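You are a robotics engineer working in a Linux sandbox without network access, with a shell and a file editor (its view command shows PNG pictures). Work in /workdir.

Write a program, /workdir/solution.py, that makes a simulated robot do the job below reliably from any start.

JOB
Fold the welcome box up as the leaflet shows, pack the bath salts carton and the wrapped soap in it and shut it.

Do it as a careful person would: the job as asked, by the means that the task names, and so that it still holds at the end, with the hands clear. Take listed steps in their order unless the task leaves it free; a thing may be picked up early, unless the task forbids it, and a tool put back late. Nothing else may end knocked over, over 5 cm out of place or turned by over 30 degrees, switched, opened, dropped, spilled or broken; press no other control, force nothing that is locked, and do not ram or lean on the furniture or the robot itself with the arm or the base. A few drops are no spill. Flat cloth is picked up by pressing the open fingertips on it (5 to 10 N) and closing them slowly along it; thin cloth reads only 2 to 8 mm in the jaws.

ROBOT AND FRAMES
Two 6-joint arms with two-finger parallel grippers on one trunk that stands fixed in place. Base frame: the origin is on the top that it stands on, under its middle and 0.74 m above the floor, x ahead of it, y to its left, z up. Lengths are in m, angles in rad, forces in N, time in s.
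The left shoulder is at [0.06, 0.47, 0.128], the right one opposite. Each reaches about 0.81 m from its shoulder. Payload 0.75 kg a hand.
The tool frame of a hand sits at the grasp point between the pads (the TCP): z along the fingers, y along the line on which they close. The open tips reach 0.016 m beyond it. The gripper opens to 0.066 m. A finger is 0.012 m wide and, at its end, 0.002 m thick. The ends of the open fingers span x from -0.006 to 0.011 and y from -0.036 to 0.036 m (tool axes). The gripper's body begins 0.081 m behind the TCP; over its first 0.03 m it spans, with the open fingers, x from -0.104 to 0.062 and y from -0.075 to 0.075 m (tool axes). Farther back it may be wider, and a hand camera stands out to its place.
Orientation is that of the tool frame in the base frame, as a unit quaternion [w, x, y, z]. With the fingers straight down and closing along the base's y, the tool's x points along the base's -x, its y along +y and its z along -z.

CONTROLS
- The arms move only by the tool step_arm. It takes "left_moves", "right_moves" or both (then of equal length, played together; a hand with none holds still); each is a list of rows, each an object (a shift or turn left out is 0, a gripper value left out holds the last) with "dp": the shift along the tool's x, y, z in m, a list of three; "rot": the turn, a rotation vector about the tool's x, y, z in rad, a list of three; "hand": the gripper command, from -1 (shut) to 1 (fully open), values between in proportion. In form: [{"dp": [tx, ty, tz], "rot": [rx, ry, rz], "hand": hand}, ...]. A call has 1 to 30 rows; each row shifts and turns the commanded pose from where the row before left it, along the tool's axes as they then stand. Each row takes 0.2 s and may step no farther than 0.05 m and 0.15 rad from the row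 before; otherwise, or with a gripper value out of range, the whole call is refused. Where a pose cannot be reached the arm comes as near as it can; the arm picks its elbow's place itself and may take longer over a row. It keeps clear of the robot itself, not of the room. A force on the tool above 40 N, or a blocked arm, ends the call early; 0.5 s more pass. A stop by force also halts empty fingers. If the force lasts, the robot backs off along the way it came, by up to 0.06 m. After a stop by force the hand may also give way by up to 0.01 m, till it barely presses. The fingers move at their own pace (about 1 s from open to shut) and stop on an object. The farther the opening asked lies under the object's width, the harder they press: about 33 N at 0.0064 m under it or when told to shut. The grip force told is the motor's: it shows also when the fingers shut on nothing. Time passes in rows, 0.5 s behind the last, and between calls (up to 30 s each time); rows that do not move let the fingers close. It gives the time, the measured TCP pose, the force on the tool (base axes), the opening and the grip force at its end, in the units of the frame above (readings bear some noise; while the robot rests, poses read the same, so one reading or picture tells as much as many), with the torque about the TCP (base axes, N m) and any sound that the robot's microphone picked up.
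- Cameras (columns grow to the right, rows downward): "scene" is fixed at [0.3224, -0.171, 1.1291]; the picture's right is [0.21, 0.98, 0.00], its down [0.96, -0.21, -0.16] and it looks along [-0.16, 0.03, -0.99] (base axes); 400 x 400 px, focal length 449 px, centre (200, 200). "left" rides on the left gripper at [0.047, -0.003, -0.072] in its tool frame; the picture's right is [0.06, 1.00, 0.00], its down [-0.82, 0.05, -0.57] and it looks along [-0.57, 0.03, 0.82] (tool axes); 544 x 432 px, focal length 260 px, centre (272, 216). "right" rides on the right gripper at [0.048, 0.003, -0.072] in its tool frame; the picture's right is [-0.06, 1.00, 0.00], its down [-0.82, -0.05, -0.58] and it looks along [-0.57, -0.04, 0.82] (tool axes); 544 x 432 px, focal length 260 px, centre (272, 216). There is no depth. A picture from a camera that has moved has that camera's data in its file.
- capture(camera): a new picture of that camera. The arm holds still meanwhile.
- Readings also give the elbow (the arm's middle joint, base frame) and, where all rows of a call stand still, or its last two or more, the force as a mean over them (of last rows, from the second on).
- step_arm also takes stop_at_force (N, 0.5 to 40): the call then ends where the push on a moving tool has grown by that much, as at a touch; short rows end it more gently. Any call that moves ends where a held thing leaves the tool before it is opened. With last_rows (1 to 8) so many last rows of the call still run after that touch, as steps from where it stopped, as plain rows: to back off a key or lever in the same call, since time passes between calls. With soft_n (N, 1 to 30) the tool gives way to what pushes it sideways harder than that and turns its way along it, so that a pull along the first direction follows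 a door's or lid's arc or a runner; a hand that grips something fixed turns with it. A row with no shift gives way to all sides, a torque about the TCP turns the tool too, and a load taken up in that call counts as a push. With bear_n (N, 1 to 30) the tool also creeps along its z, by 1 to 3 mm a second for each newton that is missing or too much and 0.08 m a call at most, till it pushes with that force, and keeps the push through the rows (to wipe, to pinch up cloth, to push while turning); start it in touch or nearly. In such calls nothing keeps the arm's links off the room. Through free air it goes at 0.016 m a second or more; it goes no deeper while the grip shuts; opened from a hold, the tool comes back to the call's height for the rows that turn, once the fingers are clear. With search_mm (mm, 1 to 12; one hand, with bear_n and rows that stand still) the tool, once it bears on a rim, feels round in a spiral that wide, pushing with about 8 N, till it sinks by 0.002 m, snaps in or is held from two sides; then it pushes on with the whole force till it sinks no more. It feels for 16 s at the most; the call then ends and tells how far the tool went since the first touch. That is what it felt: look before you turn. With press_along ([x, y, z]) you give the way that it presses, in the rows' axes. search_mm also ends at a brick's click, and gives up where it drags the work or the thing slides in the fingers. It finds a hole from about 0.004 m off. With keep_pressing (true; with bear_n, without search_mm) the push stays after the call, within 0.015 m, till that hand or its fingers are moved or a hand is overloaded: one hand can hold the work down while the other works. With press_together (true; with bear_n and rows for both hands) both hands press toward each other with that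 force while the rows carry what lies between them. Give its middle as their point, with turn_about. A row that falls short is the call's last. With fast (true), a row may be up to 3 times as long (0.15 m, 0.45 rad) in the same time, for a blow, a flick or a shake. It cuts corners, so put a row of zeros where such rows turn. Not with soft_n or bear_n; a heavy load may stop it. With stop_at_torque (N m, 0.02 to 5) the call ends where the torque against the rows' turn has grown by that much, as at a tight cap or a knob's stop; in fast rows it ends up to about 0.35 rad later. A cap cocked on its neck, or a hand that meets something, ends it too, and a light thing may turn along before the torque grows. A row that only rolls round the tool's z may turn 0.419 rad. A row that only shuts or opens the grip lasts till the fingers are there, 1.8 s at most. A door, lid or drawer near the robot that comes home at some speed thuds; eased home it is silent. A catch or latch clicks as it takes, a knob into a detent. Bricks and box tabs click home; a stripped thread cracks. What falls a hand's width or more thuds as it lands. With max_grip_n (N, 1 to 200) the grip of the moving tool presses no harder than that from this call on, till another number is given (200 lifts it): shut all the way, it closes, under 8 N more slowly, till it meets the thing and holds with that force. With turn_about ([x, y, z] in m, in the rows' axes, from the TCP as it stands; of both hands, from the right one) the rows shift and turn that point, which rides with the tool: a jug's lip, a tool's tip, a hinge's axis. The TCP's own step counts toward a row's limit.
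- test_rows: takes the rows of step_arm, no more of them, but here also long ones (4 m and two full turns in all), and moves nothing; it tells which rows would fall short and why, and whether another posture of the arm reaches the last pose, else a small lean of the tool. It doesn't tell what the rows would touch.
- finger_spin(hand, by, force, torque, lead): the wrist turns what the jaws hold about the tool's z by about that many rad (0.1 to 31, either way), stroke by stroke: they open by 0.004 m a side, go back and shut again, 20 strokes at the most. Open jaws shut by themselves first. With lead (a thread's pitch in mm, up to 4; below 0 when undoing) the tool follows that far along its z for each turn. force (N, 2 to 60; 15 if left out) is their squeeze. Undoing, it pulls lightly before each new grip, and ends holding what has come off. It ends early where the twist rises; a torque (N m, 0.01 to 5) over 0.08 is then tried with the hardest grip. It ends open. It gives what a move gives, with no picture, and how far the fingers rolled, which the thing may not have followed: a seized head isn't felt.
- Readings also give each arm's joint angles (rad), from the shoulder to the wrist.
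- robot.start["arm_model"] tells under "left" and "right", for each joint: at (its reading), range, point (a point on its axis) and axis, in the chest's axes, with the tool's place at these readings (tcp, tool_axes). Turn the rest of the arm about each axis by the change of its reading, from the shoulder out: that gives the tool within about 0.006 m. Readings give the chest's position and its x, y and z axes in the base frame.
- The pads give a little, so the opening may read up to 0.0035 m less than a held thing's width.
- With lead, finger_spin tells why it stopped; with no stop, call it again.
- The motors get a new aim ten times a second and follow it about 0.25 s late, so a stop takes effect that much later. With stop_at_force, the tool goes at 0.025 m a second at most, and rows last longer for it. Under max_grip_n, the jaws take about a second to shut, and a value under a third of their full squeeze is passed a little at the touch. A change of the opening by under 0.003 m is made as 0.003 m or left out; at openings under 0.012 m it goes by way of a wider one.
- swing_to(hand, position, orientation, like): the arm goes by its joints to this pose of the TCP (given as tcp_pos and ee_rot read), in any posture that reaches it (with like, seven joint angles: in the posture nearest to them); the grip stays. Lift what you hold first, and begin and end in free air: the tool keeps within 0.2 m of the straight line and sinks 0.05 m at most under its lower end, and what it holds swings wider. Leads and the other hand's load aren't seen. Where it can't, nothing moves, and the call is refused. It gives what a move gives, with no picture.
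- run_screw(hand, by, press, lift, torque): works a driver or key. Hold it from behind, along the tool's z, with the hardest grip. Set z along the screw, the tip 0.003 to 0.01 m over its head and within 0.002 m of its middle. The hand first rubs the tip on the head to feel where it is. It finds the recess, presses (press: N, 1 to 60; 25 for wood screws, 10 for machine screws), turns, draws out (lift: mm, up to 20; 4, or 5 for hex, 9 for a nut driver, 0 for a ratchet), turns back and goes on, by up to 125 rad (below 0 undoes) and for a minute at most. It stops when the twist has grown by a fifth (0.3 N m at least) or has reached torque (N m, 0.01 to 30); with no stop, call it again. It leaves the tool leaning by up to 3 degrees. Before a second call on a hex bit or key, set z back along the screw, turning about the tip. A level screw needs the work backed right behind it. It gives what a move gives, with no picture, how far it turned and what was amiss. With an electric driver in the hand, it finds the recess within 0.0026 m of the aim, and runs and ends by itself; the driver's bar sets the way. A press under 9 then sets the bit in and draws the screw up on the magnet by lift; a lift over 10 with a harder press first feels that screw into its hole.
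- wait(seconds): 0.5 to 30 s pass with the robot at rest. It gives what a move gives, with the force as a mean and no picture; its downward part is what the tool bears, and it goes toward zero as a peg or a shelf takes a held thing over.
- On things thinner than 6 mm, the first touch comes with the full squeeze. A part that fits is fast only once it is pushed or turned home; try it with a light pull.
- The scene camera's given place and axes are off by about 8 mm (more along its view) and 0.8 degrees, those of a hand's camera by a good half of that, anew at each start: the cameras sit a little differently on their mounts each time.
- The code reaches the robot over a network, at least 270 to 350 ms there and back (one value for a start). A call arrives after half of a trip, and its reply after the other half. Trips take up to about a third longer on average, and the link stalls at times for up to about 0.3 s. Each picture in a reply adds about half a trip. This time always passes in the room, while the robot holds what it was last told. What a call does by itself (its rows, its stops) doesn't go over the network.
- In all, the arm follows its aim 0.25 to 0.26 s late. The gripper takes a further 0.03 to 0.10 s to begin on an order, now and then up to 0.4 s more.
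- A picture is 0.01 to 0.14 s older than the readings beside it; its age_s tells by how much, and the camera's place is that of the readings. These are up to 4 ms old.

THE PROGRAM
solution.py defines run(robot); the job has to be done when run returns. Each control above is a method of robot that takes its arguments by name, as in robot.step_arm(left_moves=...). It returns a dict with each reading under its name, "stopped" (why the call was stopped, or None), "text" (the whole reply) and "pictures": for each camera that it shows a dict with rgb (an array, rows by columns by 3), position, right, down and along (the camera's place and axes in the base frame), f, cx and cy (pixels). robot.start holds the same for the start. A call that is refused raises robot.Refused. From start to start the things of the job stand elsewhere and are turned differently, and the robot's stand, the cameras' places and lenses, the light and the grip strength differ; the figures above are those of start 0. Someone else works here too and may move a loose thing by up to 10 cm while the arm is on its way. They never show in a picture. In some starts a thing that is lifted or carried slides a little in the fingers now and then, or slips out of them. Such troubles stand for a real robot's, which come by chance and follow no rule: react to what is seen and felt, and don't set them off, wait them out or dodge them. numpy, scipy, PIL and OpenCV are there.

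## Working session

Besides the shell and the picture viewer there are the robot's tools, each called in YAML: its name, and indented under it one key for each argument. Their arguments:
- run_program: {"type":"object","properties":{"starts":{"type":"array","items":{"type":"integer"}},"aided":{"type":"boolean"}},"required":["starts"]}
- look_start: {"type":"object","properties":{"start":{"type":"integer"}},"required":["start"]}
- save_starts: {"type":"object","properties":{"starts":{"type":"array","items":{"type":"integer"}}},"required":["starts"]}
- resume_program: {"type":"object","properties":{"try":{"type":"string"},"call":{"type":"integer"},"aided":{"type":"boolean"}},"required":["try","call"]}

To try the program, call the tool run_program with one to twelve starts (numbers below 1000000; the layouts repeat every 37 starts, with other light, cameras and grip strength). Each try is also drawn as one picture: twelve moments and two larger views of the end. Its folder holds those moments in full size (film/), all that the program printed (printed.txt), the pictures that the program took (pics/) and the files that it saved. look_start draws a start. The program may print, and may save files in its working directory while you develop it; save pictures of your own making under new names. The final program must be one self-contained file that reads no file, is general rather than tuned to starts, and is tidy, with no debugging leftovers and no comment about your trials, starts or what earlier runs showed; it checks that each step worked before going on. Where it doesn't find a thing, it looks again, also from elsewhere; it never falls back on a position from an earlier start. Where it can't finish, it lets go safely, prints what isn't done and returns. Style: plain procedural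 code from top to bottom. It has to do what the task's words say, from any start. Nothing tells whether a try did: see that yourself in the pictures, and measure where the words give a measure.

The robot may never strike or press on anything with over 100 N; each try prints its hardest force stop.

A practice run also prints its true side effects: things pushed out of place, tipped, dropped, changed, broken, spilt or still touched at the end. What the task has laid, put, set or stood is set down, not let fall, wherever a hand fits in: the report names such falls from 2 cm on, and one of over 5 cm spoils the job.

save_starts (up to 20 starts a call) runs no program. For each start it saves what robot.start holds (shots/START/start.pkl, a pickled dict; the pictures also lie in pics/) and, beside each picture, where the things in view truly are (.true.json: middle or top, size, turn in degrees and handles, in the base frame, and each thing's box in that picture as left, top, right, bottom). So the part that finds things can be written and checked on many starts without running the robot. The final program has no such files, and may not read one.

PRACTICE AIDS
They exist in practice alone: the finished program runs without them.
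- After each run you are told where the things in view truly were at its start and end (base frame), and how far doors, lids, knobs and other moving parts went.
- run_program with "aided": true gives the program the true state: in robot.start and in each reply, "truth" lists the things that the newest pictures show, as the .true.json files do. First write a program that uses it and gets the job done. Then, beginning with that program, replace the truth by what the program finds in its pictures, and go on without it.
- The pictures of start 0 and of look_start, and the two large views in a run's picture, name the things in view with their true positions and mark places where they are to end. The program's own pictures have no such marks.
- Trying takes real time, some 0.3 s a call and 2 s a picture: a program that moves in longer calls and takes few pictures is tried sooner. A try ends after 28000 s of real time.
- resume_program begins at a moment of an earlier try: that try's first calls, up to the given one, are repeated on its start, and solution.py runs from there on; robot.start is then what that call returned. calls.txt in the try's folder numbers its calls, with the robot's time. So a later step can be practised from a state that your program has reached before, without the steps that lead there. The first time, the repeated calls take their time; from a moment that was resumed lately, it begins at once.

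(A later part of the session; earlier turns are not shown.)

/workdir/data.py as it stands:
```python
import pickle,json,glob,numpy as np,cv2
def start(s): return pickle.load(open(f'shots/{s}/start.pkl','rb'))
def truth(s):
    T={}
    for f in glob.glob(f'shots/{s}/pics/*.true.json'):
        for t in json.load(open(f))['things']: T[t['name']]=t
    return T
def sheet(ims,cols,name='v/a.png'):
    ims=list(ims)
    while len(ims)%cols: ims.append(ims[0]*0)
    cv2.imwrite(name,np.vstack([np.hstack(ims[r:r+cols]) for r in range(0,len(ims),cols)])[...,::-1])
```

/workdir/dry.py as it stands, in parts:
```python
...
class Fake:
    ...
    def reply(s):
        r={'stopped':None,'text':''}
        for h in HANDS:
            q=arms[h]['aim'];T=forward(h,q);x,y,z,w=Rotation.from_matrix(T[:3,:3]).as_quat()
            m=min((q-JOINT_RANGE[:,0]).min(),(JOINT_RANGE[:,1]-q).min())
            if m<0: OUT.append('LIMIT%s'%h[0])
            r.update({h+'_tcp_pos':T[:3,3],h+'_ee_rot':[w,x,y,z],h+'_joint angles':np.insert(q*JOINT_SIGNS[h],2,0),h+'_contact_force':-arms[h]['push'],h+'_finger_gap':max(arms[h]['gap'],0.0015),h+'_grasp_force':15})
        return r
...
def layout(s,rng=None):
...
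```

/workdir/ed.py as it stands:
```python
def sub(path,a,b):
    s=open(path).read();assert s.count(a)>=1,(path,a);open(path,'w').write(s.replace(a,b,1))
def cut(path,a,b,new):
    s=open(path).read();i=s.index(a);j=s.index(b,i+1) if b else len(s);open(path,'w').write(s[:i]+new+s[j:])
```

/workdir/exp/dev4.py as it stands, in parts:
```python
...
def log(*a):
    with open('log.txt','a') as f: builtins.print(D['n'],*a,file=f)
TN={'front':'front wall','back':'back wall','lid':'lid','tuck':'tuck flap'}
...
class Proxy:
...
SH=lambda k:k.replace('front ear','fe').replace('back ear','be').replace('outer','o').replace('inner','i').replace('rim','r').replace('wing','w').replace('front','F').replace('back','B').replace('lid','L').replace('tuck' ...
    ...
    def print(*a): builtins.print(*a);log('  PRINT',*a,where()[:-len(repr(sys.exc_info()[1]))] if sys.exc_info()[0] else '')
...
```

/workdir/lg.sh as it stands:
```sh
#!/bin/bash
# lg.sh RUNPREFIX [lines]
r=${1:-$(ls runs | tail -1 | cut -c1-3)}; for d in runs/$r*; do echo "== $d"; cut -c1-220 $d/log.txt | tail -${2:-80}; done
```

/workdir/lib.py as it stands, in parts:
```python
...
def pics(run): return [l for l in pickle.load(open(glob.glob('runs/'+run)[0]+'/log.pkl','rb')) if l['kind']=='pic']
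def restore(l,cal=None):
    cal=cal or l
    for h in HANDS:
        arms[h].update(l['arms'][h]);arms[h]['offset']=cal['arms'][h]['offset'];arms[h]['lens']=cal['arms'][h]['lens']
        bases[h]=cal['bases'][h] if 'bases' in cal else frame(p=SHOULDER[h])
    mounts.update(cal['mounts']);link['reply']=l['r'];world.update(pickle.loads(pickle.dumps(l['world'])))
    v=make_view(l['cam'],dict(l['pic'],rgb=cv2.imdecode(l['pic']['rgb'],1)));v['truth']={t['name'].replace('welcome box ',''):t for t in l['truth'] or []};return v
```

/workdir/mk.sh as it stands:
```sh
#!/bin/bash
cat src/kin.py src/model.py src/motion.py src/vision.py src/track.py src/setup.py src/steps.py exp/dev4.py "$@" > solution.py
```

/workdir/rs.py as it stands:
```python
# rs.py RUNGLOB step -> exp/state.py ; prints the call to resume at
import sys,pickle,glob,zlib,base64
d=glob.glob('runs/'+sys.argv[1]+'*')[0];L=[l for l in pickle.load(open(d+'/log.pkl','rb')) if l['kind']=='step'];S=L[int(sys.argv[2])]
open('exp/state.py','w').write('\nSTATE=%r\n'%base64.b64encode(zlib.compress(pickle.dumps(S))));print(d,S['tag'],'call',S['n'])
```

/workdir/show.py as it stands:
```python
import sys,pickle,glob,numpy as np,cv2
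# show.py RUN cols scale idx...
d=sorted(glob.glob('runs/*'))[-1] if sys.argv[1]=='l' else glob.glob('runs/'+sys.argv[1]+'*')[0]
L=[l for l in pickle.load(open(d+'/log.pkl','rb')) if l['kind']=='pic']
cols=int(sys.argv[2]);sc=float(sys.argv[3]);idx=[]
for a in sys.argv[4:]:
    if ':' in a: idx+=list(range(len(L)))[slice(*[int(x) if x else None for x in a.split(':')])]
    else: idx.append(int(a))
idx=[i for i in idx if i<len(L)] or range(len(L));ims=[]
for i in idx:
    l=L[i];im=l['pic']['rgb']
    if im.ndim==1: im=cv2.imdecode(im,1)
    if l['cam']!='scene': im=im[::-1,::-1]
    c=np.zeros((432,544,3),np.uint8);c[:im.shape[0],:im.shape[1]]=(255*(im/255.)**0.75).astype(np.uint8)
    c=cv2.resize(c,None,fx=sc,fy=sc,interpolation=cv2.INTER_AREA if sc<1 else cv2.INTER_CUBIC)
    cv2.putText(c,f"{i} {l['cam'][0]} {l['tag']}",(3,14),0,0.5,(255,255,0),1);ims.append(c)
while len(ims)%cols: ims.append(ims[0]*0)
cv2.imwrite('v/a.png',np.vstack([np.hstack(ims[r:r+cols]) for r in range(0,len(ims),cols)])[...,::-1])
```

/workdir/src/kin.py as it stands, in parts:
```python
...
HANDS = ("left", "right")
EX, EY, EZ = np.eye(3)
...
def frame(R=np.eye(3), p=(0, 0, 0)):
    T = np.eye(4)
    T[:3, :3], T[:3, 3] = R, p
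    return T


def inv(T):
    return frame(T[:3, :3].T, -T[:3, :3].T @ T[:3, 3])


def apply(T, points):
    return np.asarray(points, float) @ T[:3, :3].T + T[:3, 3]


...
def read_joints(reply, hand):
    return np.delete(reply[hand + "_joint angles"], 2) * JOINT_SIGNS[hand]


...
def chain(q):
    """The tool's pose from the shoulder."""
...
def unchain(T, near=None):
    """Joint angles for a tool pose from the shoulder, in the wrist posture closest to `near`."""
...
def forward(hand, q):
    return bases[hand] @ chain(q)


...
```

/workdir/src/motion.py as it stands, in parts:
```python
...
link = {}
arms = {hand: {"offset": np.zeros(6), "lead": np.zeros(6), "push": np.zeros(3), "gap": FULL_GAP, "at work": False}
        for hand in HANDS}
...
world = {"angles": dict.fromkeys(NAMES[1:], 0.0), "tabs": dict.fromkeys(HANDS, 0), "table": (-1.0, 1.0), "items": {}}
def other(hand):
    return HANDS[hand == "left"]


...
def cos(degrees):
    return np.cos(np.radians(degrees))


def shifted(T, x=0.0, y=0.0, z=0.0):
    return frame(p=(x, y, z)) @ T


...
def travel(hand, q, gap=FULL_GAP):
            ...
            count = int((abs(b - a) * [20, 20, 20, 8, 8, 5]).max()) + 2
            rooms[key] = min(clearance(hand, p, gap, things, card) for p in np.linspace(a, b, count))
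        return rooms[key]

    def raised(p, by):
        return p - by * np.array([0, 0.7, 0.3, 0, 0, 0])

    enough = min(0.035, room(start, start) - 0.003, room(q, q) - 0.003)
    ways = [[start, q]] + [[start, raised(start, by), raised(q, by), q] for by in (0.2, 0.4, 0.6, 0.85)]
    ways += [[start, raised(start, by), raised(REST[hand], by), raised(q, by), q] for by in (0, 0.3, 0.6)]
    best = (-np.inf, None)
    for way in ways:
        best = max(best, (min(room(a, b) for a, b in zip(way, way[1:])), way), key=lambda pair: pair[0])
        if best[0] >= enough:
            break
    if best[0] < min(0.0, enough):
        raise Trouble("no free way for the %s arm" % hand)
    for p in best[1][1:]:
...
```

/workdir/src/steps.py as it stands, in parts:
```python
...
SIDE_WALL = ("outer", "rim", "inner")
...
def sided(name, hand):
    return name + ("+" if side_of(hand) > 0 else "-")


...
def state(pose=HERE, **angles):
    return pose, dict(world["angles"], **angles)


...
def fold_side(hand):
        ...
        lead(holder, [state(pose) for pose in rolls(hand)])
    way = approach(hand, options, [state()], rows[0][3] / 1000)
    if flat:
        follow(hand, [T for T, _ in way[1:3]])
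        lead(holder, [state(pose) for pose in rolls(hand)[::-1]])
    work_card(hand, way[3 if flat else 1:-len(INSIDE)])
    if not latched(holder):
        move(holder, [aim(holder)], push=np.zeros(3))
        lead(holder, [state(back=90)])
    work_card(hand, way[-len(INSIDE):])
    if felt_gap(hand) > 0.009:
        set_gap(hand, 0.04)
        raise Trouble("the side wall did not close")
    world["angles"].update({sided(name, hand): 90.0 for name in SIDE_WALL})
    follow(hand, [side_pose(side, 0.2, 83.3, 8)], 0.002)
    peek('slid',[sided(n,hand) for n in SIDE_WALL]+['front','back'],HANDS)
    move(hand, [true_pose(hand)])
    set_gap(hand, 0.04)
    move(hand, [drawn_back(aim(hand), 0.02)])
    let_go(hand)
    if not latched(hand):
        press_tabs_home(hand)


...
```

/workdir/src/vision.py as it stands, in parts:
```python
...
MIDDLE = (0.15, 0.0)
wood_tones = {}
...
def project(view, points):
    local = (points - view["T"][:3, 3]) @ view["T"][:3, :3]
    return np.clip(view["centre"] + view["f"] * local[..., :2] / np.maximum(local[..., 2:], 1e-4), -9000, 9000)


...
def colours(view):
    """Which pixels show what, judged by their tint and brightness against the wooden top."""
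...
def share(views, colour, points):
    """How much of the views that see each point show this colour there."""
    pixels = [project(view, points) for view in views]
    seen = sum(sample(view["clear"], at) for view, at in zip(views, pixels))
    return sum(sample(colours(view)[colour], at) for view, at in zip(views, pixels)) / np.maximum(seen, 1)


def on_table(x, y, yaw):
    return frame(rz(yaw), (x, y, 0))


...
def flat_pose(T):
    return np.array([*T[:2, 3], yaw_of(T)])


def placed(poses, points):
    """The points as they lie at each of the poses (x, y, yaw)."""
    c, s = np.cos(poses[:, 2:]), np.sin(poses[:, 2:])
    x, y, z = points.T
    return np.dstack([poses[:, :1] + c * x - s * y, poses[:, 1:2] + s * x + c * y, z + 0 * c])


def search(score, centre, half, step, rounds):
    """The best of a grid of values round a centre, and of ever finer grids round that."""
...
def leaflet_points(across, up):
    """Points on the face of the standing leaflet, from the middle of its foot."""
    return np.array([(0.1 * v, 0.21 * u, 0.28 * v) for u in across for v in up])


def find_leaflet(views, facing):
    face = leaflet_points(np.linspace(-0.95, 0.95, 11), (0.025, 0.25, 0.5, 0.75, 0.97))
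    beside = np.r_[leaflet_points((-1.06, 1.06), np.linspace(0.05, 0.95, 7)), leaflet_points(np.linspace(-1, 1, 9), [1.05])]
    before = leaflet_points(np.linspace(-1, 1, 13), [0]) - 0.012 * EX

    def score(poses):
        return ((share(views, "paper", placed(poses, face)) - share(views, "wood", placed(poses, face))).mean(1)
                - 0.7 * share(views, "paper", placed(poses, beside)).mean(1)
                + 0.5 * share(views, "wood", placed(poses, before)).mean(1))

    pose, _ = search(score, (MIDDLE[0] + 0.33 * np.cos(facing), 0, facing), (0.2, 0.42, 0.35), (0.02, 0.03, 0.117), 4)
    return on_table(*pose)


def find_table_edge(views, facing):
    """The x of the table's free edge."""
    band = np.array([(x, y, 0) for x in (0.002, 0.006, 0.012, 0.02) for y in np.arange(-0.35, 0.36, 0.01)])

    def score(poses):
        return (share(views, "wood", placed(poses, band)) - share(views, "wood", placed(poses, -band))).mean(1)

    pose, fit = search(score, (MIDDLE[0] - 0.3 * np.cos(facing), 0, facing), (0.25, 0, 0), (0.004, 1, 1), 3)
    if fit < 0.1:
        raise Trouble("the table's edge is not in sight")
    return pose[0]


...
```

```bash
cd /workdir && ./lg.sh 065 70
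```

```text
== runs/065_start13
490 #0 side wall+ left t=853 cpu=0 p0
523     row0 o+=90 r+=80 i+=12 fe+=90 be+=90 F=90 B=85 gap 57.7/0 0.7/33 box(1,-3,-0) p4
526     row1 o+=90 r+=96 i+=10 fe+=90 be+=90 F=90 B=85 gap 53.2/0 0.7/32 box(-0,-3,-0) p6
529     row2 o+=90 r+=99 i+=24 fe+=90 be+=90 F=90 B=85 gap 45.5/0 0.7/33 box(-0,-3,-0) p8
532     row3 o+=90 r+=98 i+=45 fe+=90 be+=90 F=90 B=85 gap 30.8/0 0.7/33 box(-1,-4,-0) p10
535     row4 o+=90 r+=99 i+=59 fe+=90 be+=90 F=90 B=85 gap 23.1/0 0.7/34 box(-0,-3,1) p12
536   ! ['stopped in row 1 (left hand): the held thing left the tool; the commanded pose is now the ']
539     row5 o+=89 r+=85 i+=84 fe+=90 be+=89 F=90 B=85 gap 14.3/3 0.7/33 box(-2,-5,-1) p14
540   ! ['stopped in row 1 (left hand): the held thing left the tool; the commanded pose is now the ']
543     row6 o+=90 r+=74 i+=103 fe+=90 be+=90 F=90 B=85 gap 10.1/0 0.7/33 box(-2,-4,-0) p16
546     row7 o+=90 r+=74 i+=107 fe+=90 be+=90 F=90 B=85 gap 5.9/7 0.7/33 box(-3,-5,-1) p18
547   ! ['heard: click, click']
549     slid o+=90 r+=88 i+=93 F=90 B=85 gap 6.6/8 0.7/33 box(-3,-5,-0) p20
564   look 0.60 (266,-2,93) err(1,-0,0) F=90 B=87 L=-11 fe+=90/90 be+=90/90 w+=4/1 o+=90/90 r+=90/88 i+=90/93 fe-=83/83 be-=88/88 o-=4/3
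564 #1 side wall- right t=948 cpu=2 p23
589     row0 o-=90 r-=80 i-=12 fe-=90 be-=90 F=90 B=88 gap 5.3/33 57.4/0 box(-1,-1,-0) p27
592     row1 o-=90 r-=97 i-=10 be-=90 F=90 B=88 gap 5.3/33 53.2/0 box(-1,-1,-0) p29
595     row2 o-=89 r-=101 i-=24 be-=90 F=90 B=88 gap 5.3/34 45.8/0 box(-1,-1,-0) p31
598     row3 o-=89 r-=101 i-=45 be-=90 F=90 B=88 gap 5.3/33 31.1/0 box(-1,-1,-0) p33
601     row4 o-=89 r-=101 i-=60 be-=90 F=90 B=88 gap 5.3/33 23.1/0 box(-1,-1,-0) p35
602   ! ['stopped in row 1 (right hand): the held thing left the tool; the commanded pose is now the']
605     row5 o-=89 r-=84 i-=83 be-=89 F=90 B=88 gap 5.3/33 16.8/0 box(-2,-1,-0) p37
608     row6 o-=89 r-=78 i-=96 be-=90 F=90 B=88 gap 5.6/33 10.9/3 box(-2,-1,-1) p39
611     row7 o-=90 r-=74 i-=106 be-=90 F=88 B=88 gap 5.6/32 5.9/14 box(-1,-1,-1) p41
612   ! ['heard: click, click']
614     slid o-=90 r-=88 i-=93 F=88 B=88 gap 5.3/33 6.3/8 box(0,-2,-0) p43
630   look 0.60 (269,-3,93) err(1,-1,0) fe-=90 o-=90/90 r-=90/88 i-=90/93
630 #2 bath salts carton packed bath salts carton t=1028 cpu=4 p46
650   look 0.61 (269,-3,93) err(1,-1,0) w+=5/1
650 #3 wrapped soap packed wrapped soap t=1062 cpu=5 p51
671   look 0.62 (268,-5,92) err(1,-0,1)
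671 #4 wing crease+ left t=1100 cpu=7 p56
699   look 0.62 (269,-5,92) err(1,-0,1) L=-10/-10 w+=78/76
699 #5 wing crease- right t=1146 cpu=9 p61
726   look 0.62 (268,-6,93) err(2,-0,1) L=-8/-9 w-=77/76
726 #6 tuck left t=1190 cpu=10 p66
761   look 0.61 (267,-6,92) err(1,-0,0) L=-9/-9 T=68/68
761 #7 wing+ left t=1247 cpu=12 p71
806   look 0.61 (267,-5,92) err(1,-0,0) L=-11/-12 w+=98/100
806 #8 wing- right t=1309 cpu=13 p76
849   look 0.62 (267,-6,92) err(1,-1,0) L=-12/-13 T=74/68 w-=100/100
849 #9 lid shut left t=1371 cpu=15 p81
896   look 0.68 (267,-5,92) err(1,-0,0) L=92/91 T=85/89 w+=90/100
896 #10 end t=1435 cpu=16 p86
```

```bash
cd /workdir && python3 - <<'EOF'
from ed import *
sub('src/steps.py','''    peek('slid',[sided(n,hand) for n in SIDE_WALL]+['front','back'],HANDS)
''','')
sub('src/steps.py','lead(holder, [state(back=90)])','lead(holder, [state(back=91.5)])')
EOF
python3 rs.py 060_start13 6; cat > exp/h3.py <<'EOF'

def peek(tag,keys,cams=('left','right','scene')):
    D['tag']=tag;n=D['n']
    for c in cams: link['robot'].capture(camera=c)
    T=D['truth'];loc=lambda k:(apply(inv(world['box'])@D['OFF'],T[k]['centre'])*1000).round()
    log('   ',tag,*['%s=%.0f@%s'%(SH(k),T[TN[k]]['now'],loc(TN[k])) for k in keys if TN[k] in T and T[TN[k]]['n']>n],'box',loc('welcome box'),'p%d'%D['pics'])
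_lead=lead
def lead(hand,states):
    if len(states)<8 or 'back' not in D['tag']: return _lead(hand,states)
    for k in range(0,len(states),5):
        _lead(hand,states[k:k+5]);a=world['angles'];peek('back %.0f front %.0f'%(a['back'],a['front']),['front','back','lid'],('scene',other(hand)))
STOP=lambda s,tries:D['n']>180
EOF
./mk.sh exp/state.py exp/h3.py
```

```text
runs/060_start13 back wall up call 173
```

resume_program:
  try: "060_start13"
  call: 173
  aided: true

```text
start 13: the program ran to its end; ended at 378 s after 84 calls; force stops 0; side effects: none; picture: runs/066_start13/film.png
truly, at the start (base frame, m): welcome box middle [0.163, 0.022, 0.001], turned 56.0 degrees; bath salts carton middle [0.217, -0.2, 0.009], turned -29.0 degrees; welcome box inside top [0.16, 0.024, 0.002], turned 56.0 degrees; wrapped soap middle [0.106, -0.209, 0.01], turned 151.0 degrees; welcome box front wall middle [0.233, -0.026, 0.001], turned to 0.0 degrees (shut 90.0, open 0.0); welcome box right front ear middle [0.293, 0.064, 0.001], turned to -0.0 degrees (shut 90.0, open 0.0); welcome box left front ear middle [0.171, -0.114, 0.001], turned to -0.0 degrees (shut 90.0, open 0.0); welcome box right outer wall middle [0.228, 0.116, 0.001], turned to -0.0 degrees (shut 90.0, open 0.0); welcome box right wall top middle [0.245, 0.142, 0.001], turned to -0.0 degrees (shut 90.0, open 0.0); welcome box right inner wall middle [0.262, 0.167, 0.001], turned to -0.0 degrees (shut 90.0, open 0.0); welcome box left outer wall middle [0.099, -0.073, 0.001], turned to -0.0 degrees (shut 90.0, open 0.0); welcome box back wall middle [0.093, 0.069, 0.001], turned to -0.0 degrees (shut 90.0, open 0.0); welcome box left wall top middle [0.081, -0.098, 0.001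], turned to -0.0 degrees (shut 90.0, open 0.0); welcome box left inner wall middle [0.064, -0.123, 0.001], turned to -0.0 degrees (shut 90.0, open 0.0); welcome box left back ear middle [0.034, -0.021, 0.001], turned to 0.0 degrees (shut 90.0, open 0.0); welcome box lid middle [0.025, 0.116, 0.001], turned to 0.0 degrees (shut 90.0, open 0.0)
truly, at the end (base frame, m): welcome box middle [0.327, 0.014, 0.001], turned 55.0 degrees; bath salts carton middle [0.22, -0.32, 0.009], turned -31.0 degrees; welcome box inside top [0.324, 0.016, 0.002], turned 55.0 degrees; wrapped soap middle [-0.014, -0.239, 0.009], turned 150.0 degrees; welcome box left front ear middle [0.323, -0.115, 0.024], turned to 0.4 degrees (shut 90.0, open 0.0); welcome box right lid wing middle [0.271, 0.173, 0.081], turned to 0.9 degrees (shut 90.0, open 0.0); welcome box right front ear middle [0.446, 0.063, 0.024], turned to -0.0 degrees (shut 90.0, open 0.0); welcome box right inner wall middle [0.427, 0.158, 0.002], turned to -0.0 degrees (shut 90.0, open 0.0); welcome box right wall top middle [0.409, 0.134, 0.002], turned to -0.0 degrees (shut 90.0, open 0.0); welcome box right back ear middle [0.326, 0.146, 0.019], turned to 0.4 degrees (shut 90.0, open 0.0); welcome box right outer wall middle [0.392, 0.108, 0.001], turned to 0.5 degrees (shut 90.0, open 0.0); welcome box left wall top middle [0.244, -0.105, 0.002], turned to -0.0 degrees (shut 90.0, open 0.0); welcome box left inner wall middle [0.227, -0.13, 0.002], turned to -0.1 degrees (shut 90.0, open 0.0); welcome box left outer wall middle [0.262, -0.08, 0.001], turned to 0.5 degrees (shut 90.0, open 0.0); welcome box front wall middle [0.385, -0.026, 0.025], turned to 57.9 degrees (shut 90.0, open 0.0); welcome box left back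 ear middle [0.203, -0.032, 0.019], turned to 0.7 degrees (shut 90.0, open 0.0)
truly, parts that move: welcome box front wall turns from 90 (shut) to 0 (open) degrees: 0 at the start, -7.3 to 107.7 on the way, 57.9 at the end; welcome box right front ear turns from 90 (shut) to 0 (open) degrees: -0 at the start, -0 to -0 on the way, -0 at the end; welcome box left front ear turns from 90 (shut) to 0 (open) degrees: -0 at the start, -0 to 0.4 on the way, 0.4 at the end; welcome box right outer wall turns from 90 (shut) to 0 (open) degrees: -0 at the start, -0 to 0.7 on the way, 0.5 at the end; welcome box right wall top turns from 90 (shut) to 0 (open) degrees: -0 at the start, -0 to -0 on the way, -0 at the end; welcome box right inner wall turns from 90 (shut) to 0 (open) degrees: -0 at the start, -0 to -0 on the way, -0 at the end; welcome box left outer wall turns from 90 (shut) to 0 (open) degrees: -0 at the start, -0 to 0.8 on the way, 0.5 at the end; welcome box back wall turns from 90 (shut) to 0 (open) degrees: -0 at the start, -0 to 95.6 on the way, 41.3 at the end
```

```bash
cd /workdir && ./lg.sh 066 70
```

```text
== runs/066_start13
174 #0 back wall up t=280 cpu=1 p0
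195     back 20 front 70 F=74@[ -1. -52.  69.] B=7@[ 1. 84.  6.] L=9@[  1. 167.   1.] box [-0.  2. 26.] p4
198     back 45 front 45 F=58@[ -0. -33. 112.] B=12@[ 1. 86. 12.] L=22@[  1. 168.   1.] box [-1. 13. 53.] p6
201     back 70 front 20 F=30@[  0.   5. 138.] B=53@[ 1. 84.  6.] L=9@[  1. 168.   1.] box [-0. 30. 60.] p8
204     back 95 front -5 F=-2@[  1.  63. 143.] B=91@[ 0. 84.  2.] L=2@[  1. 167.   1.] box [ 1. 59. 59.] p10
207     back 100 front -10 F=-7@[  1.  72. 143.] B=96@[ 0. 84.  2.] L=3@[  1. 167.   1.] box [ 1. 64. 59.] p12
215     back 125 front -16 F=51@[  2. 128. 122.] B=57@[  2. 208.   1.] L=7@[  3. 292.   8.] box [  2. 150.  48.] p14
218     back 140 front -20 F=78@[  2. 156. 100.] B=42@[  3. 254.   1.] L=7@[  3. 337.   8.] box [  3. 183.  38.] p16
222     back 120 front -15 F=49@[  1. 120. 128.] B=49@[  3. 204.   4.] L=7@[  3. 287.   2.] box [  2. 144.  54.] p18
225     back 95 front -5 F=30@[ -1.  66. 140.] B=50@[ -0. 151.  10.] L=9@[  0. 234.   4.] box [-1. 94. 64.] p20
228     back 70 front 20 F=30@[ -1.  19. 135.] B=51@[ -0. 103.   6.] L=9@[  0. 186.   1.] box [-1. 47. 59.] p22
231     back 45 front 45 F=45@[ -3. -23. 108.] B=44@[-3. 86.  1.] L=7@[ -1. 168.   8.] box [-3. 17. 40.] p24
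234     back 20 front 70 F=69@[ -1. -48.  68.] B=41@[ 0. 84. 11.] L=7@[ -0. 159.  47.] box [-1.  4. 21.] p26
237     back 0 front 90 F=88@[ -1. -55.  31.] B=41@[-0. 79. 20.] L=7@[  0. 138.  79.] box [0. 1. 2.] p28
240     back 62 front 110 F=108@[  1. -44.  31.] B=41@[ 1. 81. 20.] L=7@[  1. 140.  78.] box [1. 3. 3.] p30
243     back 62 front 102 F=101@[ -1. -50.  31.] B=41@[-0. 79. 19.] L=7@[  0. 138.  78.] box [-1.  1.  2.] p32
246     back 62 front 74 F=73@[ -1. -63.  30.] B=41@[-1. 78. 20.] L=7@[ -1. 136.  79.] box [-1.  0.  2.] p34
249     back 62 front 62 F=62@[ -0. -70.  27.] B=41@[-1. 77. 20.] L=7@[ -2. 135.  79.] box [-1. -1.  1.] p36
257   look 0.55 (330,10,54) err(1,2,1) F=58/58 B=43 L=6
257 #1 box between the arms t=376 cpu=4 p39
257 stopped
```

```bash
cd /workdir; grep -c REFUSED runs/05[5-9]*/log.txt runs/06*/log.txt | grep -v ":0"; sed -n '126,135p;222,226p' runs/060_start2/calls.txt | cut -c1-330; cat src/kin.py | sed -n 1,126p
```

```text
runs/060_start1/log.txt:1
runs/060_start2/log.txt:4
126 200.4 s capture
127 201.0 s capture
128 209.0 s step_arm
129 211.4 s swing_to
130 215.5 s step_arm
131 217.4 s step_arm
132 221.0 s swing_to
133 223.1 s swing_to
134 223.4 s capture
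135 223.9 s capture
222 404.5 s swing_to
223 406.7 s swing_to
224 408.9 s swing_to
225 410.7 s swing_to
226 411.0 s capture
from collections import Counter
from contextlib import suppress

import numpy as np
import cv2
from scipy.spatial.distance import cdist
from scipy.spatial.transform import Rotation

HANDS = ("left", "right")
EX, EY, EZ = np.eye(3)
SHOULDER = {"left": np.array([0.06, 0.47, 0.128]), "right": np.array([0.06, -0.47, 0.128])}
JOINT_SIGNS = {"left": np.array([-1, 1, 1, -1, 1, -1]), "right": np.ones(6)}
UPPER_ARM, FOREARM, WRIST_TO_TCP = np.array([0.05955, 0, 0.3]), 0.3, 0.1998
JOINT_RANGE = np.array([[-3.05, 3.05], [-1.81, 1.22], [0.035, 3.1], [-3.05, 3.05], [-1.83, 2.19], [-3.05, 3.05]])
FULL_GAP = 0.066
TIP = np.array([0.0025, 0, 0.016])


def rot(v):
    return cv2.Rodrigues(np.asarray(v, float))[0]


def rotvec(R):
    return Rotation.from_matrix(R).as_rotvec()


def unit(v):
    v = np.asarray(v, float)
    return v / np.linalg.norm(v)


def frame(R=np.eye(3), p=(0, 0, 0)):
    T = np.eye(4)
    T[:3, :3], T[:3, 3] = R, p
    return T


def inv(T):
    return frame(T[:3, :3].T, -T[:3, :3].T @ T[:3, 3])


def apply(T, points):
    return np.asarray(points, float) @ T[:3, :3].T + T[:3, 3]


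def turn_about(point, axis, angle):
    R = rot(np.asarray(axis, float) * angle)
    return frame(R, point - R @ point)


def read_pose(reply, hand):
    """The tool's pose from the shoulder, as the motors tell it."""
    w, x, y, z = reply[hand + "_ee_rot"]
    return frame(Rotation.from_quat([x, y, z, w]).as_matrix(), reply[hand + "_tcp_pos"] - SHOULDER[hand])


def read_joints(reply, hand):
    return np.delete(reply[hand + "_joint angles"], 2) * JOINT_SIGNS[hand]


def rz(a):
    c, s = np.cos(a), np.sin(a)
    return np.array([[c, -s, 0], [s, c, 0], [0, 0, 1.0]])


def ry(a):
    c, s = np.cos(a), np.sin(a)
    return np.array([[c, 0, s], [0, 1.0, 0], [-s, 0, c]])


def chain(q):
    """The tool's pose from the shoulder."""
    R = rz(q[0]) @ ry(q[1])
    p = R @ UPPER_ARM
    R = R @ ry(q[2])
    p = p + R[:, 2] * FOREARM
    R = R @ rz(q[3]) @ ry(q[4]) @ rz(q[5])
    return frame(R, p + R[:, 2] * WRIST_TO_TCP)


def wrap(a):
    return (a + np.pi) % (2 * np.pi) - np.pi


def unchain(T, near=None):
    """Joint angles for a tool pose from the shoulder, in the wrist posture closest to `near`."""
    w = T[:3, 3] - T[:3, 2] * WRIST_TO_TCP
    upper, bend = np.linalg.norm(UPPER_ARM), np.arctan2(UPPER_ARM[0], UPPER_ARM[2])
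    waist = np.arctan2(w[1], w[0])
    elbow = np.arccos(np.clip((w @ w - upper ** 2 - FOREARM ** 2) / (2 * upper * FOREARM), -1, 1))
    shoulder = np.arctan2(np.hypot(w[0], w[1]), w[2]) - np.arctan2(FOREARM * np.sin(elbow), upper + FOREARM * np.cos(elbow))
    M = (rz(waist) @ ry(shoulder + elbow)).T @ T[:3, :3]
    roll, pitch = np.arctan2(M[1, 2], M[0, 2]), np.arccos(np.clip(M[2, 2], -1, 1))
    if near is not None and abs(wrap(roll - near[3])) > np.pi / 2:
        roll, pitch = wrap(roll + np.pi), -pitch
    N = (rz(roll) @ ry(pitch)).T @ M
    return np.array([waist, shoulder - bend, elbow + bend, roll, pitch, np.arctan2(N[1, 0], N[0, 0])])


bases = {hand: frame(p=SHOULDER[hand]) for hand in HANDS}


def forward(hand, q):
    return bases[hand] @ chain(q)


def inverse(hand, T, near=None):
    return unchain(inv(bases[hand]) @ T, near)


def arm_statics(hand, q):
    """The joints' axes and places, and the torque of the arm's own weight about each."""
    waist = rz(q[0])
    upper = waist @ ry(q[1])
    fore = upper @ ry(q[2])
    rolled = fore @ rz(q[3])
    tool_z = (rolled @ ry(q[4]))[:, 2]
    elbow = upper @ UPPER_ARM
    wrist = elbow + fore[:, 2] * FOREARM
    axes = np.array([EZ, waist[:, 1], waist[:, 1], fore[:, 2], rolled[:, 1], tool_z])
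    places = np.array([0 * elbow, 0 * elbow, elbow, wrist, wrist, wrist])
    links = ((2, 0.8, 0.75 * elbow), (3, 1.1, elbow + 0.15 * fore[:, 2]), (5, 1.0, wrist + 0.09 * tool_z))
    torque = np.zeros(6)
    for joints, mass, centre in links:
        torque[:joints] += -9.81 * mass * np.cross(axes[:joints], centre - places[:joints])[:, 2]
    return axes, apply(bases[hand], places), torque
```

```bash
cd /workdir && cat lib.py; cat > sw.py <<'EOF'
exec(open('lib.py').read())
import re
for d in sorted(sum([glob.glob('runs/%s*'%a) for a in sys.argv[1:]],[])):
    ns=[int(l.split()[0]) for l in open(d+'/log.txt') if 'REFUSED swing' in l]
    if not ns: continue
    L=pickle.load(open(d+'/log.pkl','rb'));M=[l for l in L if l['kind']=='move']
    for n in ns:
        a=[l for l in M if l['n']<n][-1];later=[l for l in M if l['n']>n];b=later[0]
        h=max(HANDS,key=lambda h:abs(a['aim'][h]-b['aim'][h]).sum())
        if later[1]['name']=='step_arm' and later[1]['n']==n+2: b=later[1]
        qa,qb=read_joints(a['r'],h),b['aim'][h];P=np.array([forward(h,q)[:3,3] for q in np.linspace(qa,qb,21)])
        print(d[5:],n,h,qa.round(2),qb.round(2),'z %.2f %.2f min %.2f'%(P[0,2],P[-1,2],P[:,2].min()),'off %.2f'%np.linalg.norm(P-np.linspace(P[0],P[-1],21),axis=1).max())
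EOF
python3 sw.py 060
```

```text
from data import *
import time,sys
for f in ['src/kin.py','src/model.py','src/motion.py','src/vision.py','src/track.py','src/setup.py','src/steps.py','exp/dev4.py']:
    try: exec(compile(open(f).read(),f,'exec'))
    except FileNotFoundError: pass
log=print
def pics(run): return [l for l in pickle.load(open(glob.glob('runs/'+run)[0]+'/log.pkl','rb')) if l['kind']=='pic']
def restore(l,cal=None):
    cal=cal or l
    for h in HANDS:
        arms[h].update(l['arms'][h]);arms[h]['offset']=cal['arms'][h]['offset'];arms[h]['lens']=cal['arms'][h]['lens']
        bases[h]=cal['bases'][h] if 'bases' in cal else frame(p=SHOULDER[h])
    mounts.update(cal['mounts']);link['reply']=l['r'];world.update(pickle.loads(pickle.dumps(l['world'])))
    v=make_view(l['cam'],dict(l['pic'],rgb=cv2.imdecode(l['pic']['rgb'],1)));v['truth']={t['name'].replace('welcome box ',''):t for t in l['truth'] or []};return v
060_start1 220 right [ 2.44 -0.29  1.94 -0.48  1.6   1.85] [ 2.42 -0.88  1.68 -0.42  1.62  1.85] z 0.23 0.44 min 0.23 off 0.02
060_start2 128 right [ 0.22 -0.62  1.99  0.35  2.05 -2.14] [-2.93 -0.94  1.81 -0.61  2.51  0.37] z 0.28 0.37 min 0.28 off 0.15
060_start2 131 right [ 1.36 -1.23  1.76  0.49  2.14 -1.9 ] [-0.62 -0.47  1.72 -0.6   2.24  0.67] z 0.37 0.35 min 0.35 off 0.12
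060_start2 133 right [ 1.94 -1.32  1.75  0.56  2.2  -1.77] [-0.74 -0.61  1.83 -0.27  2.21 -0.29] z 0.37 0.33 min 0.33 off 0.14
060_start2 224 right [ 2.38 -0.31  1.94 -0.45  1.63  1.74] [ 2.37 -0.91  1.69 -0.42  1.6   1.79] z 0.24 0.44 min 0.24 off 0.02
```

```bash
cd /workdir && python3 - <<'EOF'
from ed import *
sub('src/motion.py','''        return p - by * np.array([0, 0.7, 0.3, 0, 0, 0])
''','''        return np.r_[unchain(shifted(chain(p), z=by))[:3], p[3:]]
''')
sub('src/motion.py','for by in (0.2, 0.4, 0.6, 0.85)]','for by in (0.06, 0.12, 0.18, 0.24)]')
sub('src/motion.py','for by in (0, 0.3, 0.6)]','for by in (0, 0.08, 0.16)]')
EOF
cat dry.py; cat dr.sh; cat d2.py; ./lg.sh 060_start30 30
```

```text
exec(open('lib.py').read())
import traceback
class Refused(Exception): pass
class Fake:
    Refused=Refused
    def __init__(s): s.t=0
    def reply(s):
        r={'stopped':None,'text':''}
        for h in HANDS:
            q=arms[h]['aim'];T=forward(h,q);x,y,z,w=Rotation.from_matrix(T[:3,:3]).as_quat()
            m=min((q-JOINT_RANGE[:,0]).min(),(JOINT_RANGE[:,1]-q).min())
            if m<0: OUT.append('LIMIT%s'%h[0])
            r.update({h+'_tcp_pos':T[:3,3],h+'_ee_rot':[w,x,y,z],h+'_joint angles':np.insert(q*JOINT_SIGNS[h],2,0),h+'_contact_force':-arms[h]['push'],h+'_finger_gap':max(arms[h]['gap'],0.0015),h+'_grasp_force':15})
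        return r
    def step_arm(s,**k):
        s.t+=0.9+0.2*len(list(k.values())[0]);r=s.reply()
        if any(arms[h]['gap']==0.0045 for h in HANDS): r['text']='click'
        return r
    def swing_to(s,**k): s.t+=2.5;return s.reply()
    def wait(s,seconds): s.t+=seconds;return s.reply()
def layout(s,rng=None):
    T=truth(s);b=T['welcome box'];A=b['yaw']<0
    for h in HANDS: arms[h].update({'aim':REST[h].copy(),'sent':chain(REST[h]),'gap':FULL_GAP,'at work':False,'push':np.zeros(3)});arms[h].pop('holds',None)
    world.clear();world.update(angles=dict.fromkeys(NAMES[1:],0.),tabs=dict.fromkeys(HANDS,0),items={},box=on_table(*b['centre'][:2],np.radians(b['yaw'])),facing=0. if A else np.pi)
    world['edge']=EDGE[s];world['table']=sorted([world['edge'],world['edge']+2*np.cos(world['facing'])])
    l=T.get('leaflet',{'centre':[-0.18,0.1],'yaw':90});L=on_table(*l['centre'][:2],np.radians(l['yaw']+90))@frame(p=(-0.094,0,0))
    face = leaflet_points(np.linspace(-1, 1, 21), np.linspace(0, 1, 12));back = leaflet_points((-1, 1), np.linspace(0, 1, 12)) * [-1, 1, 1] + [0.2, 0, 0]
    sh=[t for k,t in T.items() if 'sham' in k];c=sh[0]['centre'] if sh else ((0.42,0.28) if A else (-0.12,-0.33))
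    world['clutter']=np.r_[balls(apply(L,np.r_[face,back]),0.008),[(*c[:2],0.008,0.022),(*c[:2],0.043,0.022)]]
    for n in ITEMS: world['items'][n]=frame(rz(np.radians(T[n]['yaw'])),[*T[n]['centre'][:2],ITEMS[n][2]/2])
    map_room();link['robot']=Fake();link['reply']=link['robot'].reply()
try: EDGE=pickle.load(open('edges.pkl','rb'))
except FileNotFoundError:
    EDGE={}
    for s in range(37):
        st=start(s);link['reply']=st;wood_tones.clear()
        for h in HANDS: take_up_pose(h)
        try: EDGE[s]=find_table_edge([make_view('scene',st['pictures']['scene'])],0. if truth(s)['welcome box']['yaw']<0 else np.pi)
        except Trouble: EDGE[s]=None
    pickle.dump(EDGE,open('edges.pkl','wb'));print(EDGE)
OUT=[]
take_view=lambda c:None;agreement=lambda *a:1;fit_box=lambda *a:None;find_block=lambda v,c,s,near,*a:(near,1)
_ap=approach
def approach(hand,options,states,gap,*a,**k):
    e=plan(hand,options,states,gap,*a,**k)[0]
    if e<-0.2: OUT.append('%s%.2f'%(hand[0],e))
    if e==-np.inf: D['fail']=(hand,options,states,gap,snapshot())
    return _ap(hand,options,states,gap,*a,**k)
def why(hand,options,states,gap,box=None,things=None):
    box=world['box'] if box is None else box;things=surroundings(hand) if things is None else things;R=[]
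    for i,(cost,poses,lab) in enumerate(options):
        for Q,room in joint_paths(hand,box@np.array(poses)):
            if room<-0.3: continue
            far=np.array([[9,9,9.]]);c=np.array([(clearance(hand,q,gap,things,far,True),clearance(hand,q,gap,balls(far),box_points(box@states[min(k,len(states)-1)][0],states[min(k,len(states)-1)][1]),True)) for k,q in enumerate(Q)])
            R.append((min(room/0.2,c.min()/0.015),'opt %d room %.2f things %.0f@%d card %.0f@%d'%(i,room,c[:,0].min()*1e3,c[:,0].argmin(),c[:,1].min()*1e3,c[:,1].argmin()),Q.min(0).round(1),Q.max(0).round(1)))
    for r in sorted(R,key=lambda r:-r[0])[:4]: print('   ',*r[1:])
SN={'raise_front':'RF','fold_back':'FB','carry':'C','square_front':'SF','fold_front_ear':'fe','fold_back_ear':'be','fold_side':'S','pack':'P','fold_wing':'w','fold_tuck':'T','squeeze_wing':'q','shut_lid':'L'}
def go(s,stop=None,verbose=False,prep=None):
    layout(s);OUT.clear();tries=Counter();t=time.time()
    if prep: prep()
    try:
        while step:=next_step(tries):
            name,folds,action,*a=step;tries[name]+=1;n=SN.get(action.__name__,action.__name__)
            if n==stop: break
            OUT.append(n);B=world['box'];I=dict(world['items'])
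            if tries[name]>7: raise Trouble('loop')
            action(*a)
            for h in HANDS: let_go(h)
            if B is not world['box']: OUT[-1]+='(%.0f,%.0f,%.0f)'%(*world['box'][:2,3]*100,np.degrees(yaw_of(world['box'])))
            for k in I:
                if I[k] is not world['items'][k] and n!='P': OUT[-1]+='[%s %.0f,%.0f]'%(k[0],*world['items'][k][:2,3]*100)
            look(folds)
    except Trouble as e:
        OUT.append('FAIL '+' '.join(f.name for f in traceback.extract_tb(sys.exc_info()[2])[1:])+': '+str(e))
        if verbose and 'fail' in D: why(*D.pop('fail')[:4])
    print(s,' '.join(OUT),'| %.0fs cpu %.0f'%(link['robot'].t,time.time()-t),flush=True)
if __name__=='__main__':
    for s in sys.argv[2:]: go(int(s),sys.argv[1],True)
#!/bin/bash
export OMP_NUM_THREADS=1 OPENBLAS_NUM_THREADS=1; st=$1; shift; echo $@ | xargs -n 1 -P 2 python3 dry.py $st 2>&1 | cut -c1-230
__name__='x';exec(open('dry.py').read())
def approach(hand,options,states,gap):
    e=plan(hand,[(c*0.01,p,(c,l)) for c,p,l in options],states,gap);OUT.append('%.1f'%e[0])
    if VERB and e[0]<0.5: why(hand,options,states,gap)
    return _ap(hand,options,states,gap)
ears={e+s:86 for e in EARS for s in '+-'}
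def W(h): return {sided(n,h):90 for n in SIDE_WALL+EARS}
def test(s,x,names=None):
    OUT.clear();h='left';layout(s)
    tray=dict(W('left'),**W('right'),front=89,back=87,lid=-16)
    for n,f,ang in (('SF',square_front,dict(front=60,back=62,lid=5)),('fe',fold_front_ear,dict(front=90,back=62,lid=5)),('be',fold_back_ear,{'front':90,'back':62,'lid':5,'front ear+':85,'front ear-':85}),('S1',fold_side,dict(ears,front=90,back=62,lid=5)),('S2',fold_side,dict(ears,**W('right'),front=90,back=87,lid=-16)),('w',fold_wing,tray),('T',fold_tuck,dict(tray,lid=-8,**{'wing+':80,'wing-':80})),('q',squeeze_wing,dict(tray,lid=0,tuck=68,**{'wing+':80,'wing-':80})),('L',shut_lid,dict(tray,lid=0,tuck=68,**{'wing+':99,'wing-':99}))):
        if names and n not in names: continue
        layout(s);world['items']={};world['box']=on_table(x,0,world['facing']-np.pi/2);world['angles'].update(ang);world['tabs']={k:2*(ang.get(sided('outer',k),0)>80) for k in HANDS};OUT.append(n)
        try: f(h)
        except Trouble as e: OUT.append('X' if 'no room' in str(e) else 'WAY')
    print(s,x,' '.join(OUT),flush=True)
VERB=0
if len(sys.argv)>1: exec(sys.argv[1])
== runs/060_start30
60 ready [ 0.025 -0.164 -2.165] edge -0.131 {'b': array([ 0.117,  0.198, -0.353]), 'w': array([ 0.311,  0.083, -0.323])}
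60 #0 front wall up t=87 cpu=9 p19
82   look 0.53 (24,-163,-124) err(-0,-0,-0) F=1/0
82 #1 front wall up t=122 cpu=13 p24
86   PRINT front wall up: no way to pick up the wrapped soap do_job raise_front clear_way put 
93   look 0.53 (25,-163,-124) err(-0,0,-0) F=0/0
93 #2 front wall up t=140 cpu=16 p27
97   PRINT front wall up: no way to pick up the wrapped soap do_job raise_front clear_way put 
104   look 0.53 (25,-163,-124) err(-0,0,-0) F=0/0
104 #3 front wall up t=159 cpu=18 p30
108   PRINT front wall up: no way to pick up the wrapped soap do_job raise_front clear_way put 
115   look 0.53 (25,-163,-124) err(-0,0,-0) F=1/0
115 #4 front wall up t=177 cpu=21 p33
119   PRINT front wall up: no way to pick up the wrapped soap do_job raise_front clear_way put 
126   look 0.53 (25,-163,-124) err(-0,-0,-0) F=0/0
126 #5 front wall up t=196 cpu=24 p36
130   PRINT front wall up: no way to pick up the wrapped soap do_job raise_front clear_way put 
137   look 0.53 (25,-163,-124) err(-1,0,-0) F=0/0
137 #6 front wall up t=214 cpu=27 p39
141   PRINT front wall up: no way to pick up the wrapped soap do_job raise_front clear_way put 
150   look 0.54 (25,-163,-124) err(-0,0,-0) F=1/0
150 #7 front wall up t=235 cpu=30 p42
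150 stopped
```

```bash
cd /workdir && python3 show.py 060_start30 3 1 0 1 2
```

```text
(no output)
```

View /workdir/v/a.png

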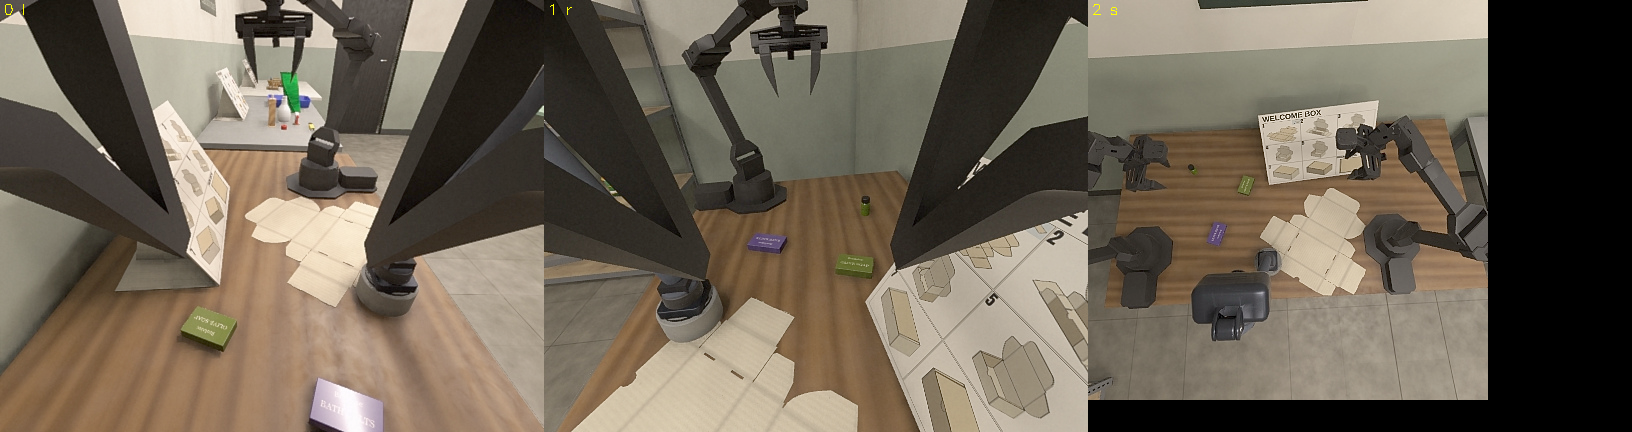

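```bash
cd /workdir && cat > d3.py <<'EOF'
__name__='x';exec(open('dry.py').read())
def at_step(run,k):
    S=[l for l in pickle.load(open(glob.glob('runs/'+run+'*')[0]+'/log.pkl','rb')) if l['kind']=='step'][k]
    layout(0);world.clear();world.update(S['world'])
    for h in HANDS: arms[h].update(aim=S['arms'][h]['aim'],sent=chain(S['arms'][h]['aim']))
    link['reply']=link['robot'].reply();return Counter(S['tries'])
exec(sys.argv[1])
EOF
python3 d3.py "
t=at_step('060_start30',1)
_put=put
def put(name,goals):
    print(name,flat_pose(world['items'][name]),[g[:2,3] for c,g in goals]);r=routes_to(name,goals);print(len(r))
    o=carries(name,r)
    for h in HANDS: why(h,o[:10],[state()],ITEMS[name][1],HERE,surroundings(h,name))
    c=world['clutter'];print(c[c[:,2]<0.01][:,:2].round(3).tolist()[-5:]);print(truth(30)['leaflet'])
raise_front()"
```

```text
wrapped soap [ 0.311  0.083 -0.323] [array([0.281, 0.293]), array([0.221, 0.323]), array([0.311, 0.383]), array([0.461, 0.353])]
0
[[0.318, 0.016], [0.317, 0.037], [0.553, -0.364], [0.516, 0.054], [0.384, 0.293]]
{'name': 'leaflet', 'centre': [0.428, -0.211, 0.133], 'size': [0.42, 0.193, 0.265], 'yaw': -85.0, 'tilt': 0, 'foot_top_z': [0.0, 0.265]}
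```

```bash
cd /workdir && cat > tl1.py <<'EOF'
exec(open('lib.py').read())
def first(run):
    P=pics(run+'*');wood_tones.clear();V=[restore(l,P[min(20,len(P)-1)]) for l in P[:3]];world['facing']=P[-1]['world']['facing'];return V
if __name__=='__main__':
  for run in sys.argv[1:]:
    V=first(run);L=find_leaflet(V,world['facing']);l=truth(int(run.split('start')[1])%37).get('leaflet')
    if l:
        T=on_table(*l['centre'][:2],np.radians(l['yaw']+90))@frame(p=(-0.094,0,0));print(run,(flat_pose(inv(T)@L)*[1e3,1e3,57]).round())
  ims=[]
  for v in V:
    im=v['rgb'].copy();c=colours(v);m=im//2;m[c['paper']>0]=(255,255,255);m[c['wood']>0]=(120,60,0)
    for p in project(v,apply(L,leaflet_points(np.linspace(-1,1,11),(0,.5,1)))): cv2.circle(m,p.astype(int).tolist(),2,(255,0,0),-1)
    if l:
      for p in project(v,apply(T,leaflet_points(np.linspace(-1,1,11),(0,.5,1)))): cv2.circle(m,p.astype(int).tolist(),2,(0,255,0),-1)
    ims.append(cv2.copyMakeBorder(m,0,432-m.shape[0],0,0,0))
  cv2.imwrite('v/a.png',np.hstack(ims)[...,::-1])
EOF
python3 tl1.py 060_start1 060_start2 060_start13 060_start30; ls -d runs/05[4-6]*
```

```text
060_start1 [-2.  4.  0.]
060_start2 [3. 6. 0.]
060_start30 [ 1. 35. -2.]
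runs/054_start1
runs/054_start12
runs/054_start3
runs/054_start30
runs/054_start33
runs/054_start9
runs/055_start12
runs/055_start4
runs/055_start9
runs/056_start12
runs/056_start9
```

View /workdir/v/a.png

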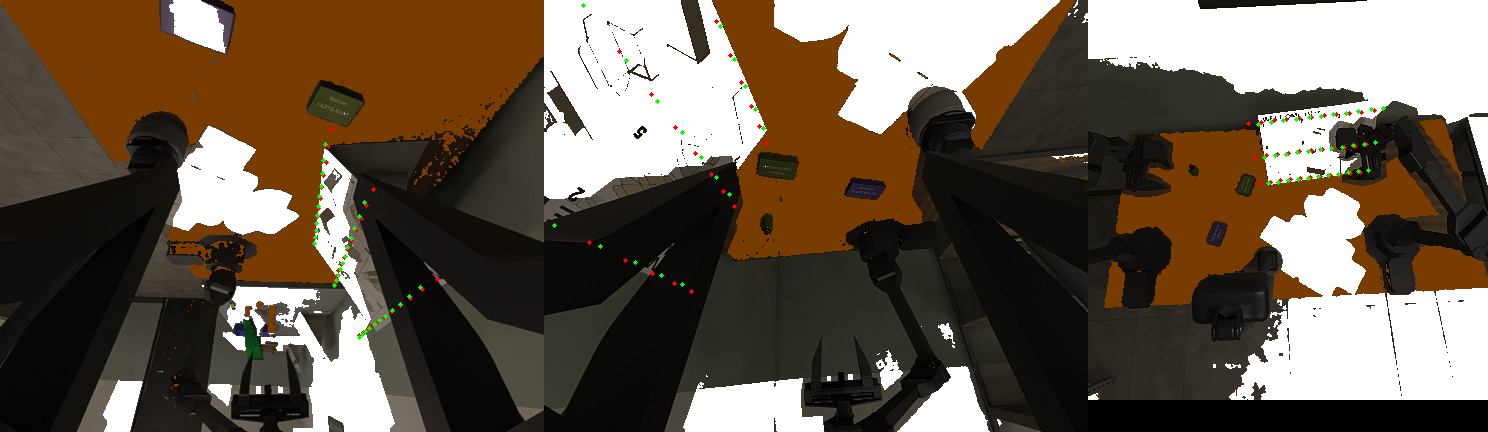

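```bash
cd /workdir && python3 - <<'EOF'
from ed import *
cut('src/vision.py','def find_leaflet','def find_table_edge','''def find_leaflet(views, facing):
    face = leaflet_points(np.linspace(-0.95, 0.95, 11), (0.025, 0.25, 0.5, 0.75, 0.97))
    within, beside = (np.r_[leaflet_points((-size, size), np.linspace(0.05, 0.95, 7)), leaflet_points(np.linspace(-0.9, 0.9, 9), [size])]
                      for size in (0.96, 1.05))
    before = leaflet_points(np.linspace(-1, 1, 13), [0]) - 0.012 * EX
    signs = ((face, "paper", 1), (face, "wood", -1), (within, "paper", 0.5), (within, "wood", -0.5),
             (beside, "paper", -0.7), (before, "wood", 0.5))

    def score(poses):
        return sum(weight * share(views, colour, placed(poses, points)).mean(1) for points, colour, weight in signs)

    pose, _ = search(score, (MIDDLE[0] + 0.33 * np.cos(facing), 0, facing), (0.2, 0.42, 0.35), (0.02, 0.03, 0.117), 4)
    return on_table(*pose)


''')
EOF
cat ed.py; sed -n '/^def find_leaflet/,/^def find_table_edge/p' src/vision.py | tail -4; python3 tl1.py 054_start1 054_start3 054_start30 054_start33 055_start4 055_start9 056_start12 060_start1 060_start2 060_start30 060_start13
```

```text
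def sub(path,a,b):
    s=open(path).read();assert s.count(a)>=1,(path,a);open(path,'w').write(s.replace(a,b,1))
def cut(path,a,b,new):
    s=open(path).read();i=s.index(a);j=s.index(b,i+1) if b else len(s);open(path,'w').write(s[:i]+new+s[j:])
    return on_table(*pose)


def find_table_edge(views, facing):
054_start1 [-8. -6. -2.]
054_start3 [-37. -12.   5.]
054_start30 [ 34. -20.   5.]
054_start33 [  8. -23.  10.]
060_start1 [2. 0. 1.]
060_start2 [ 3.  6. -1.]
060_start30 [ 3. -2.  1.]
```

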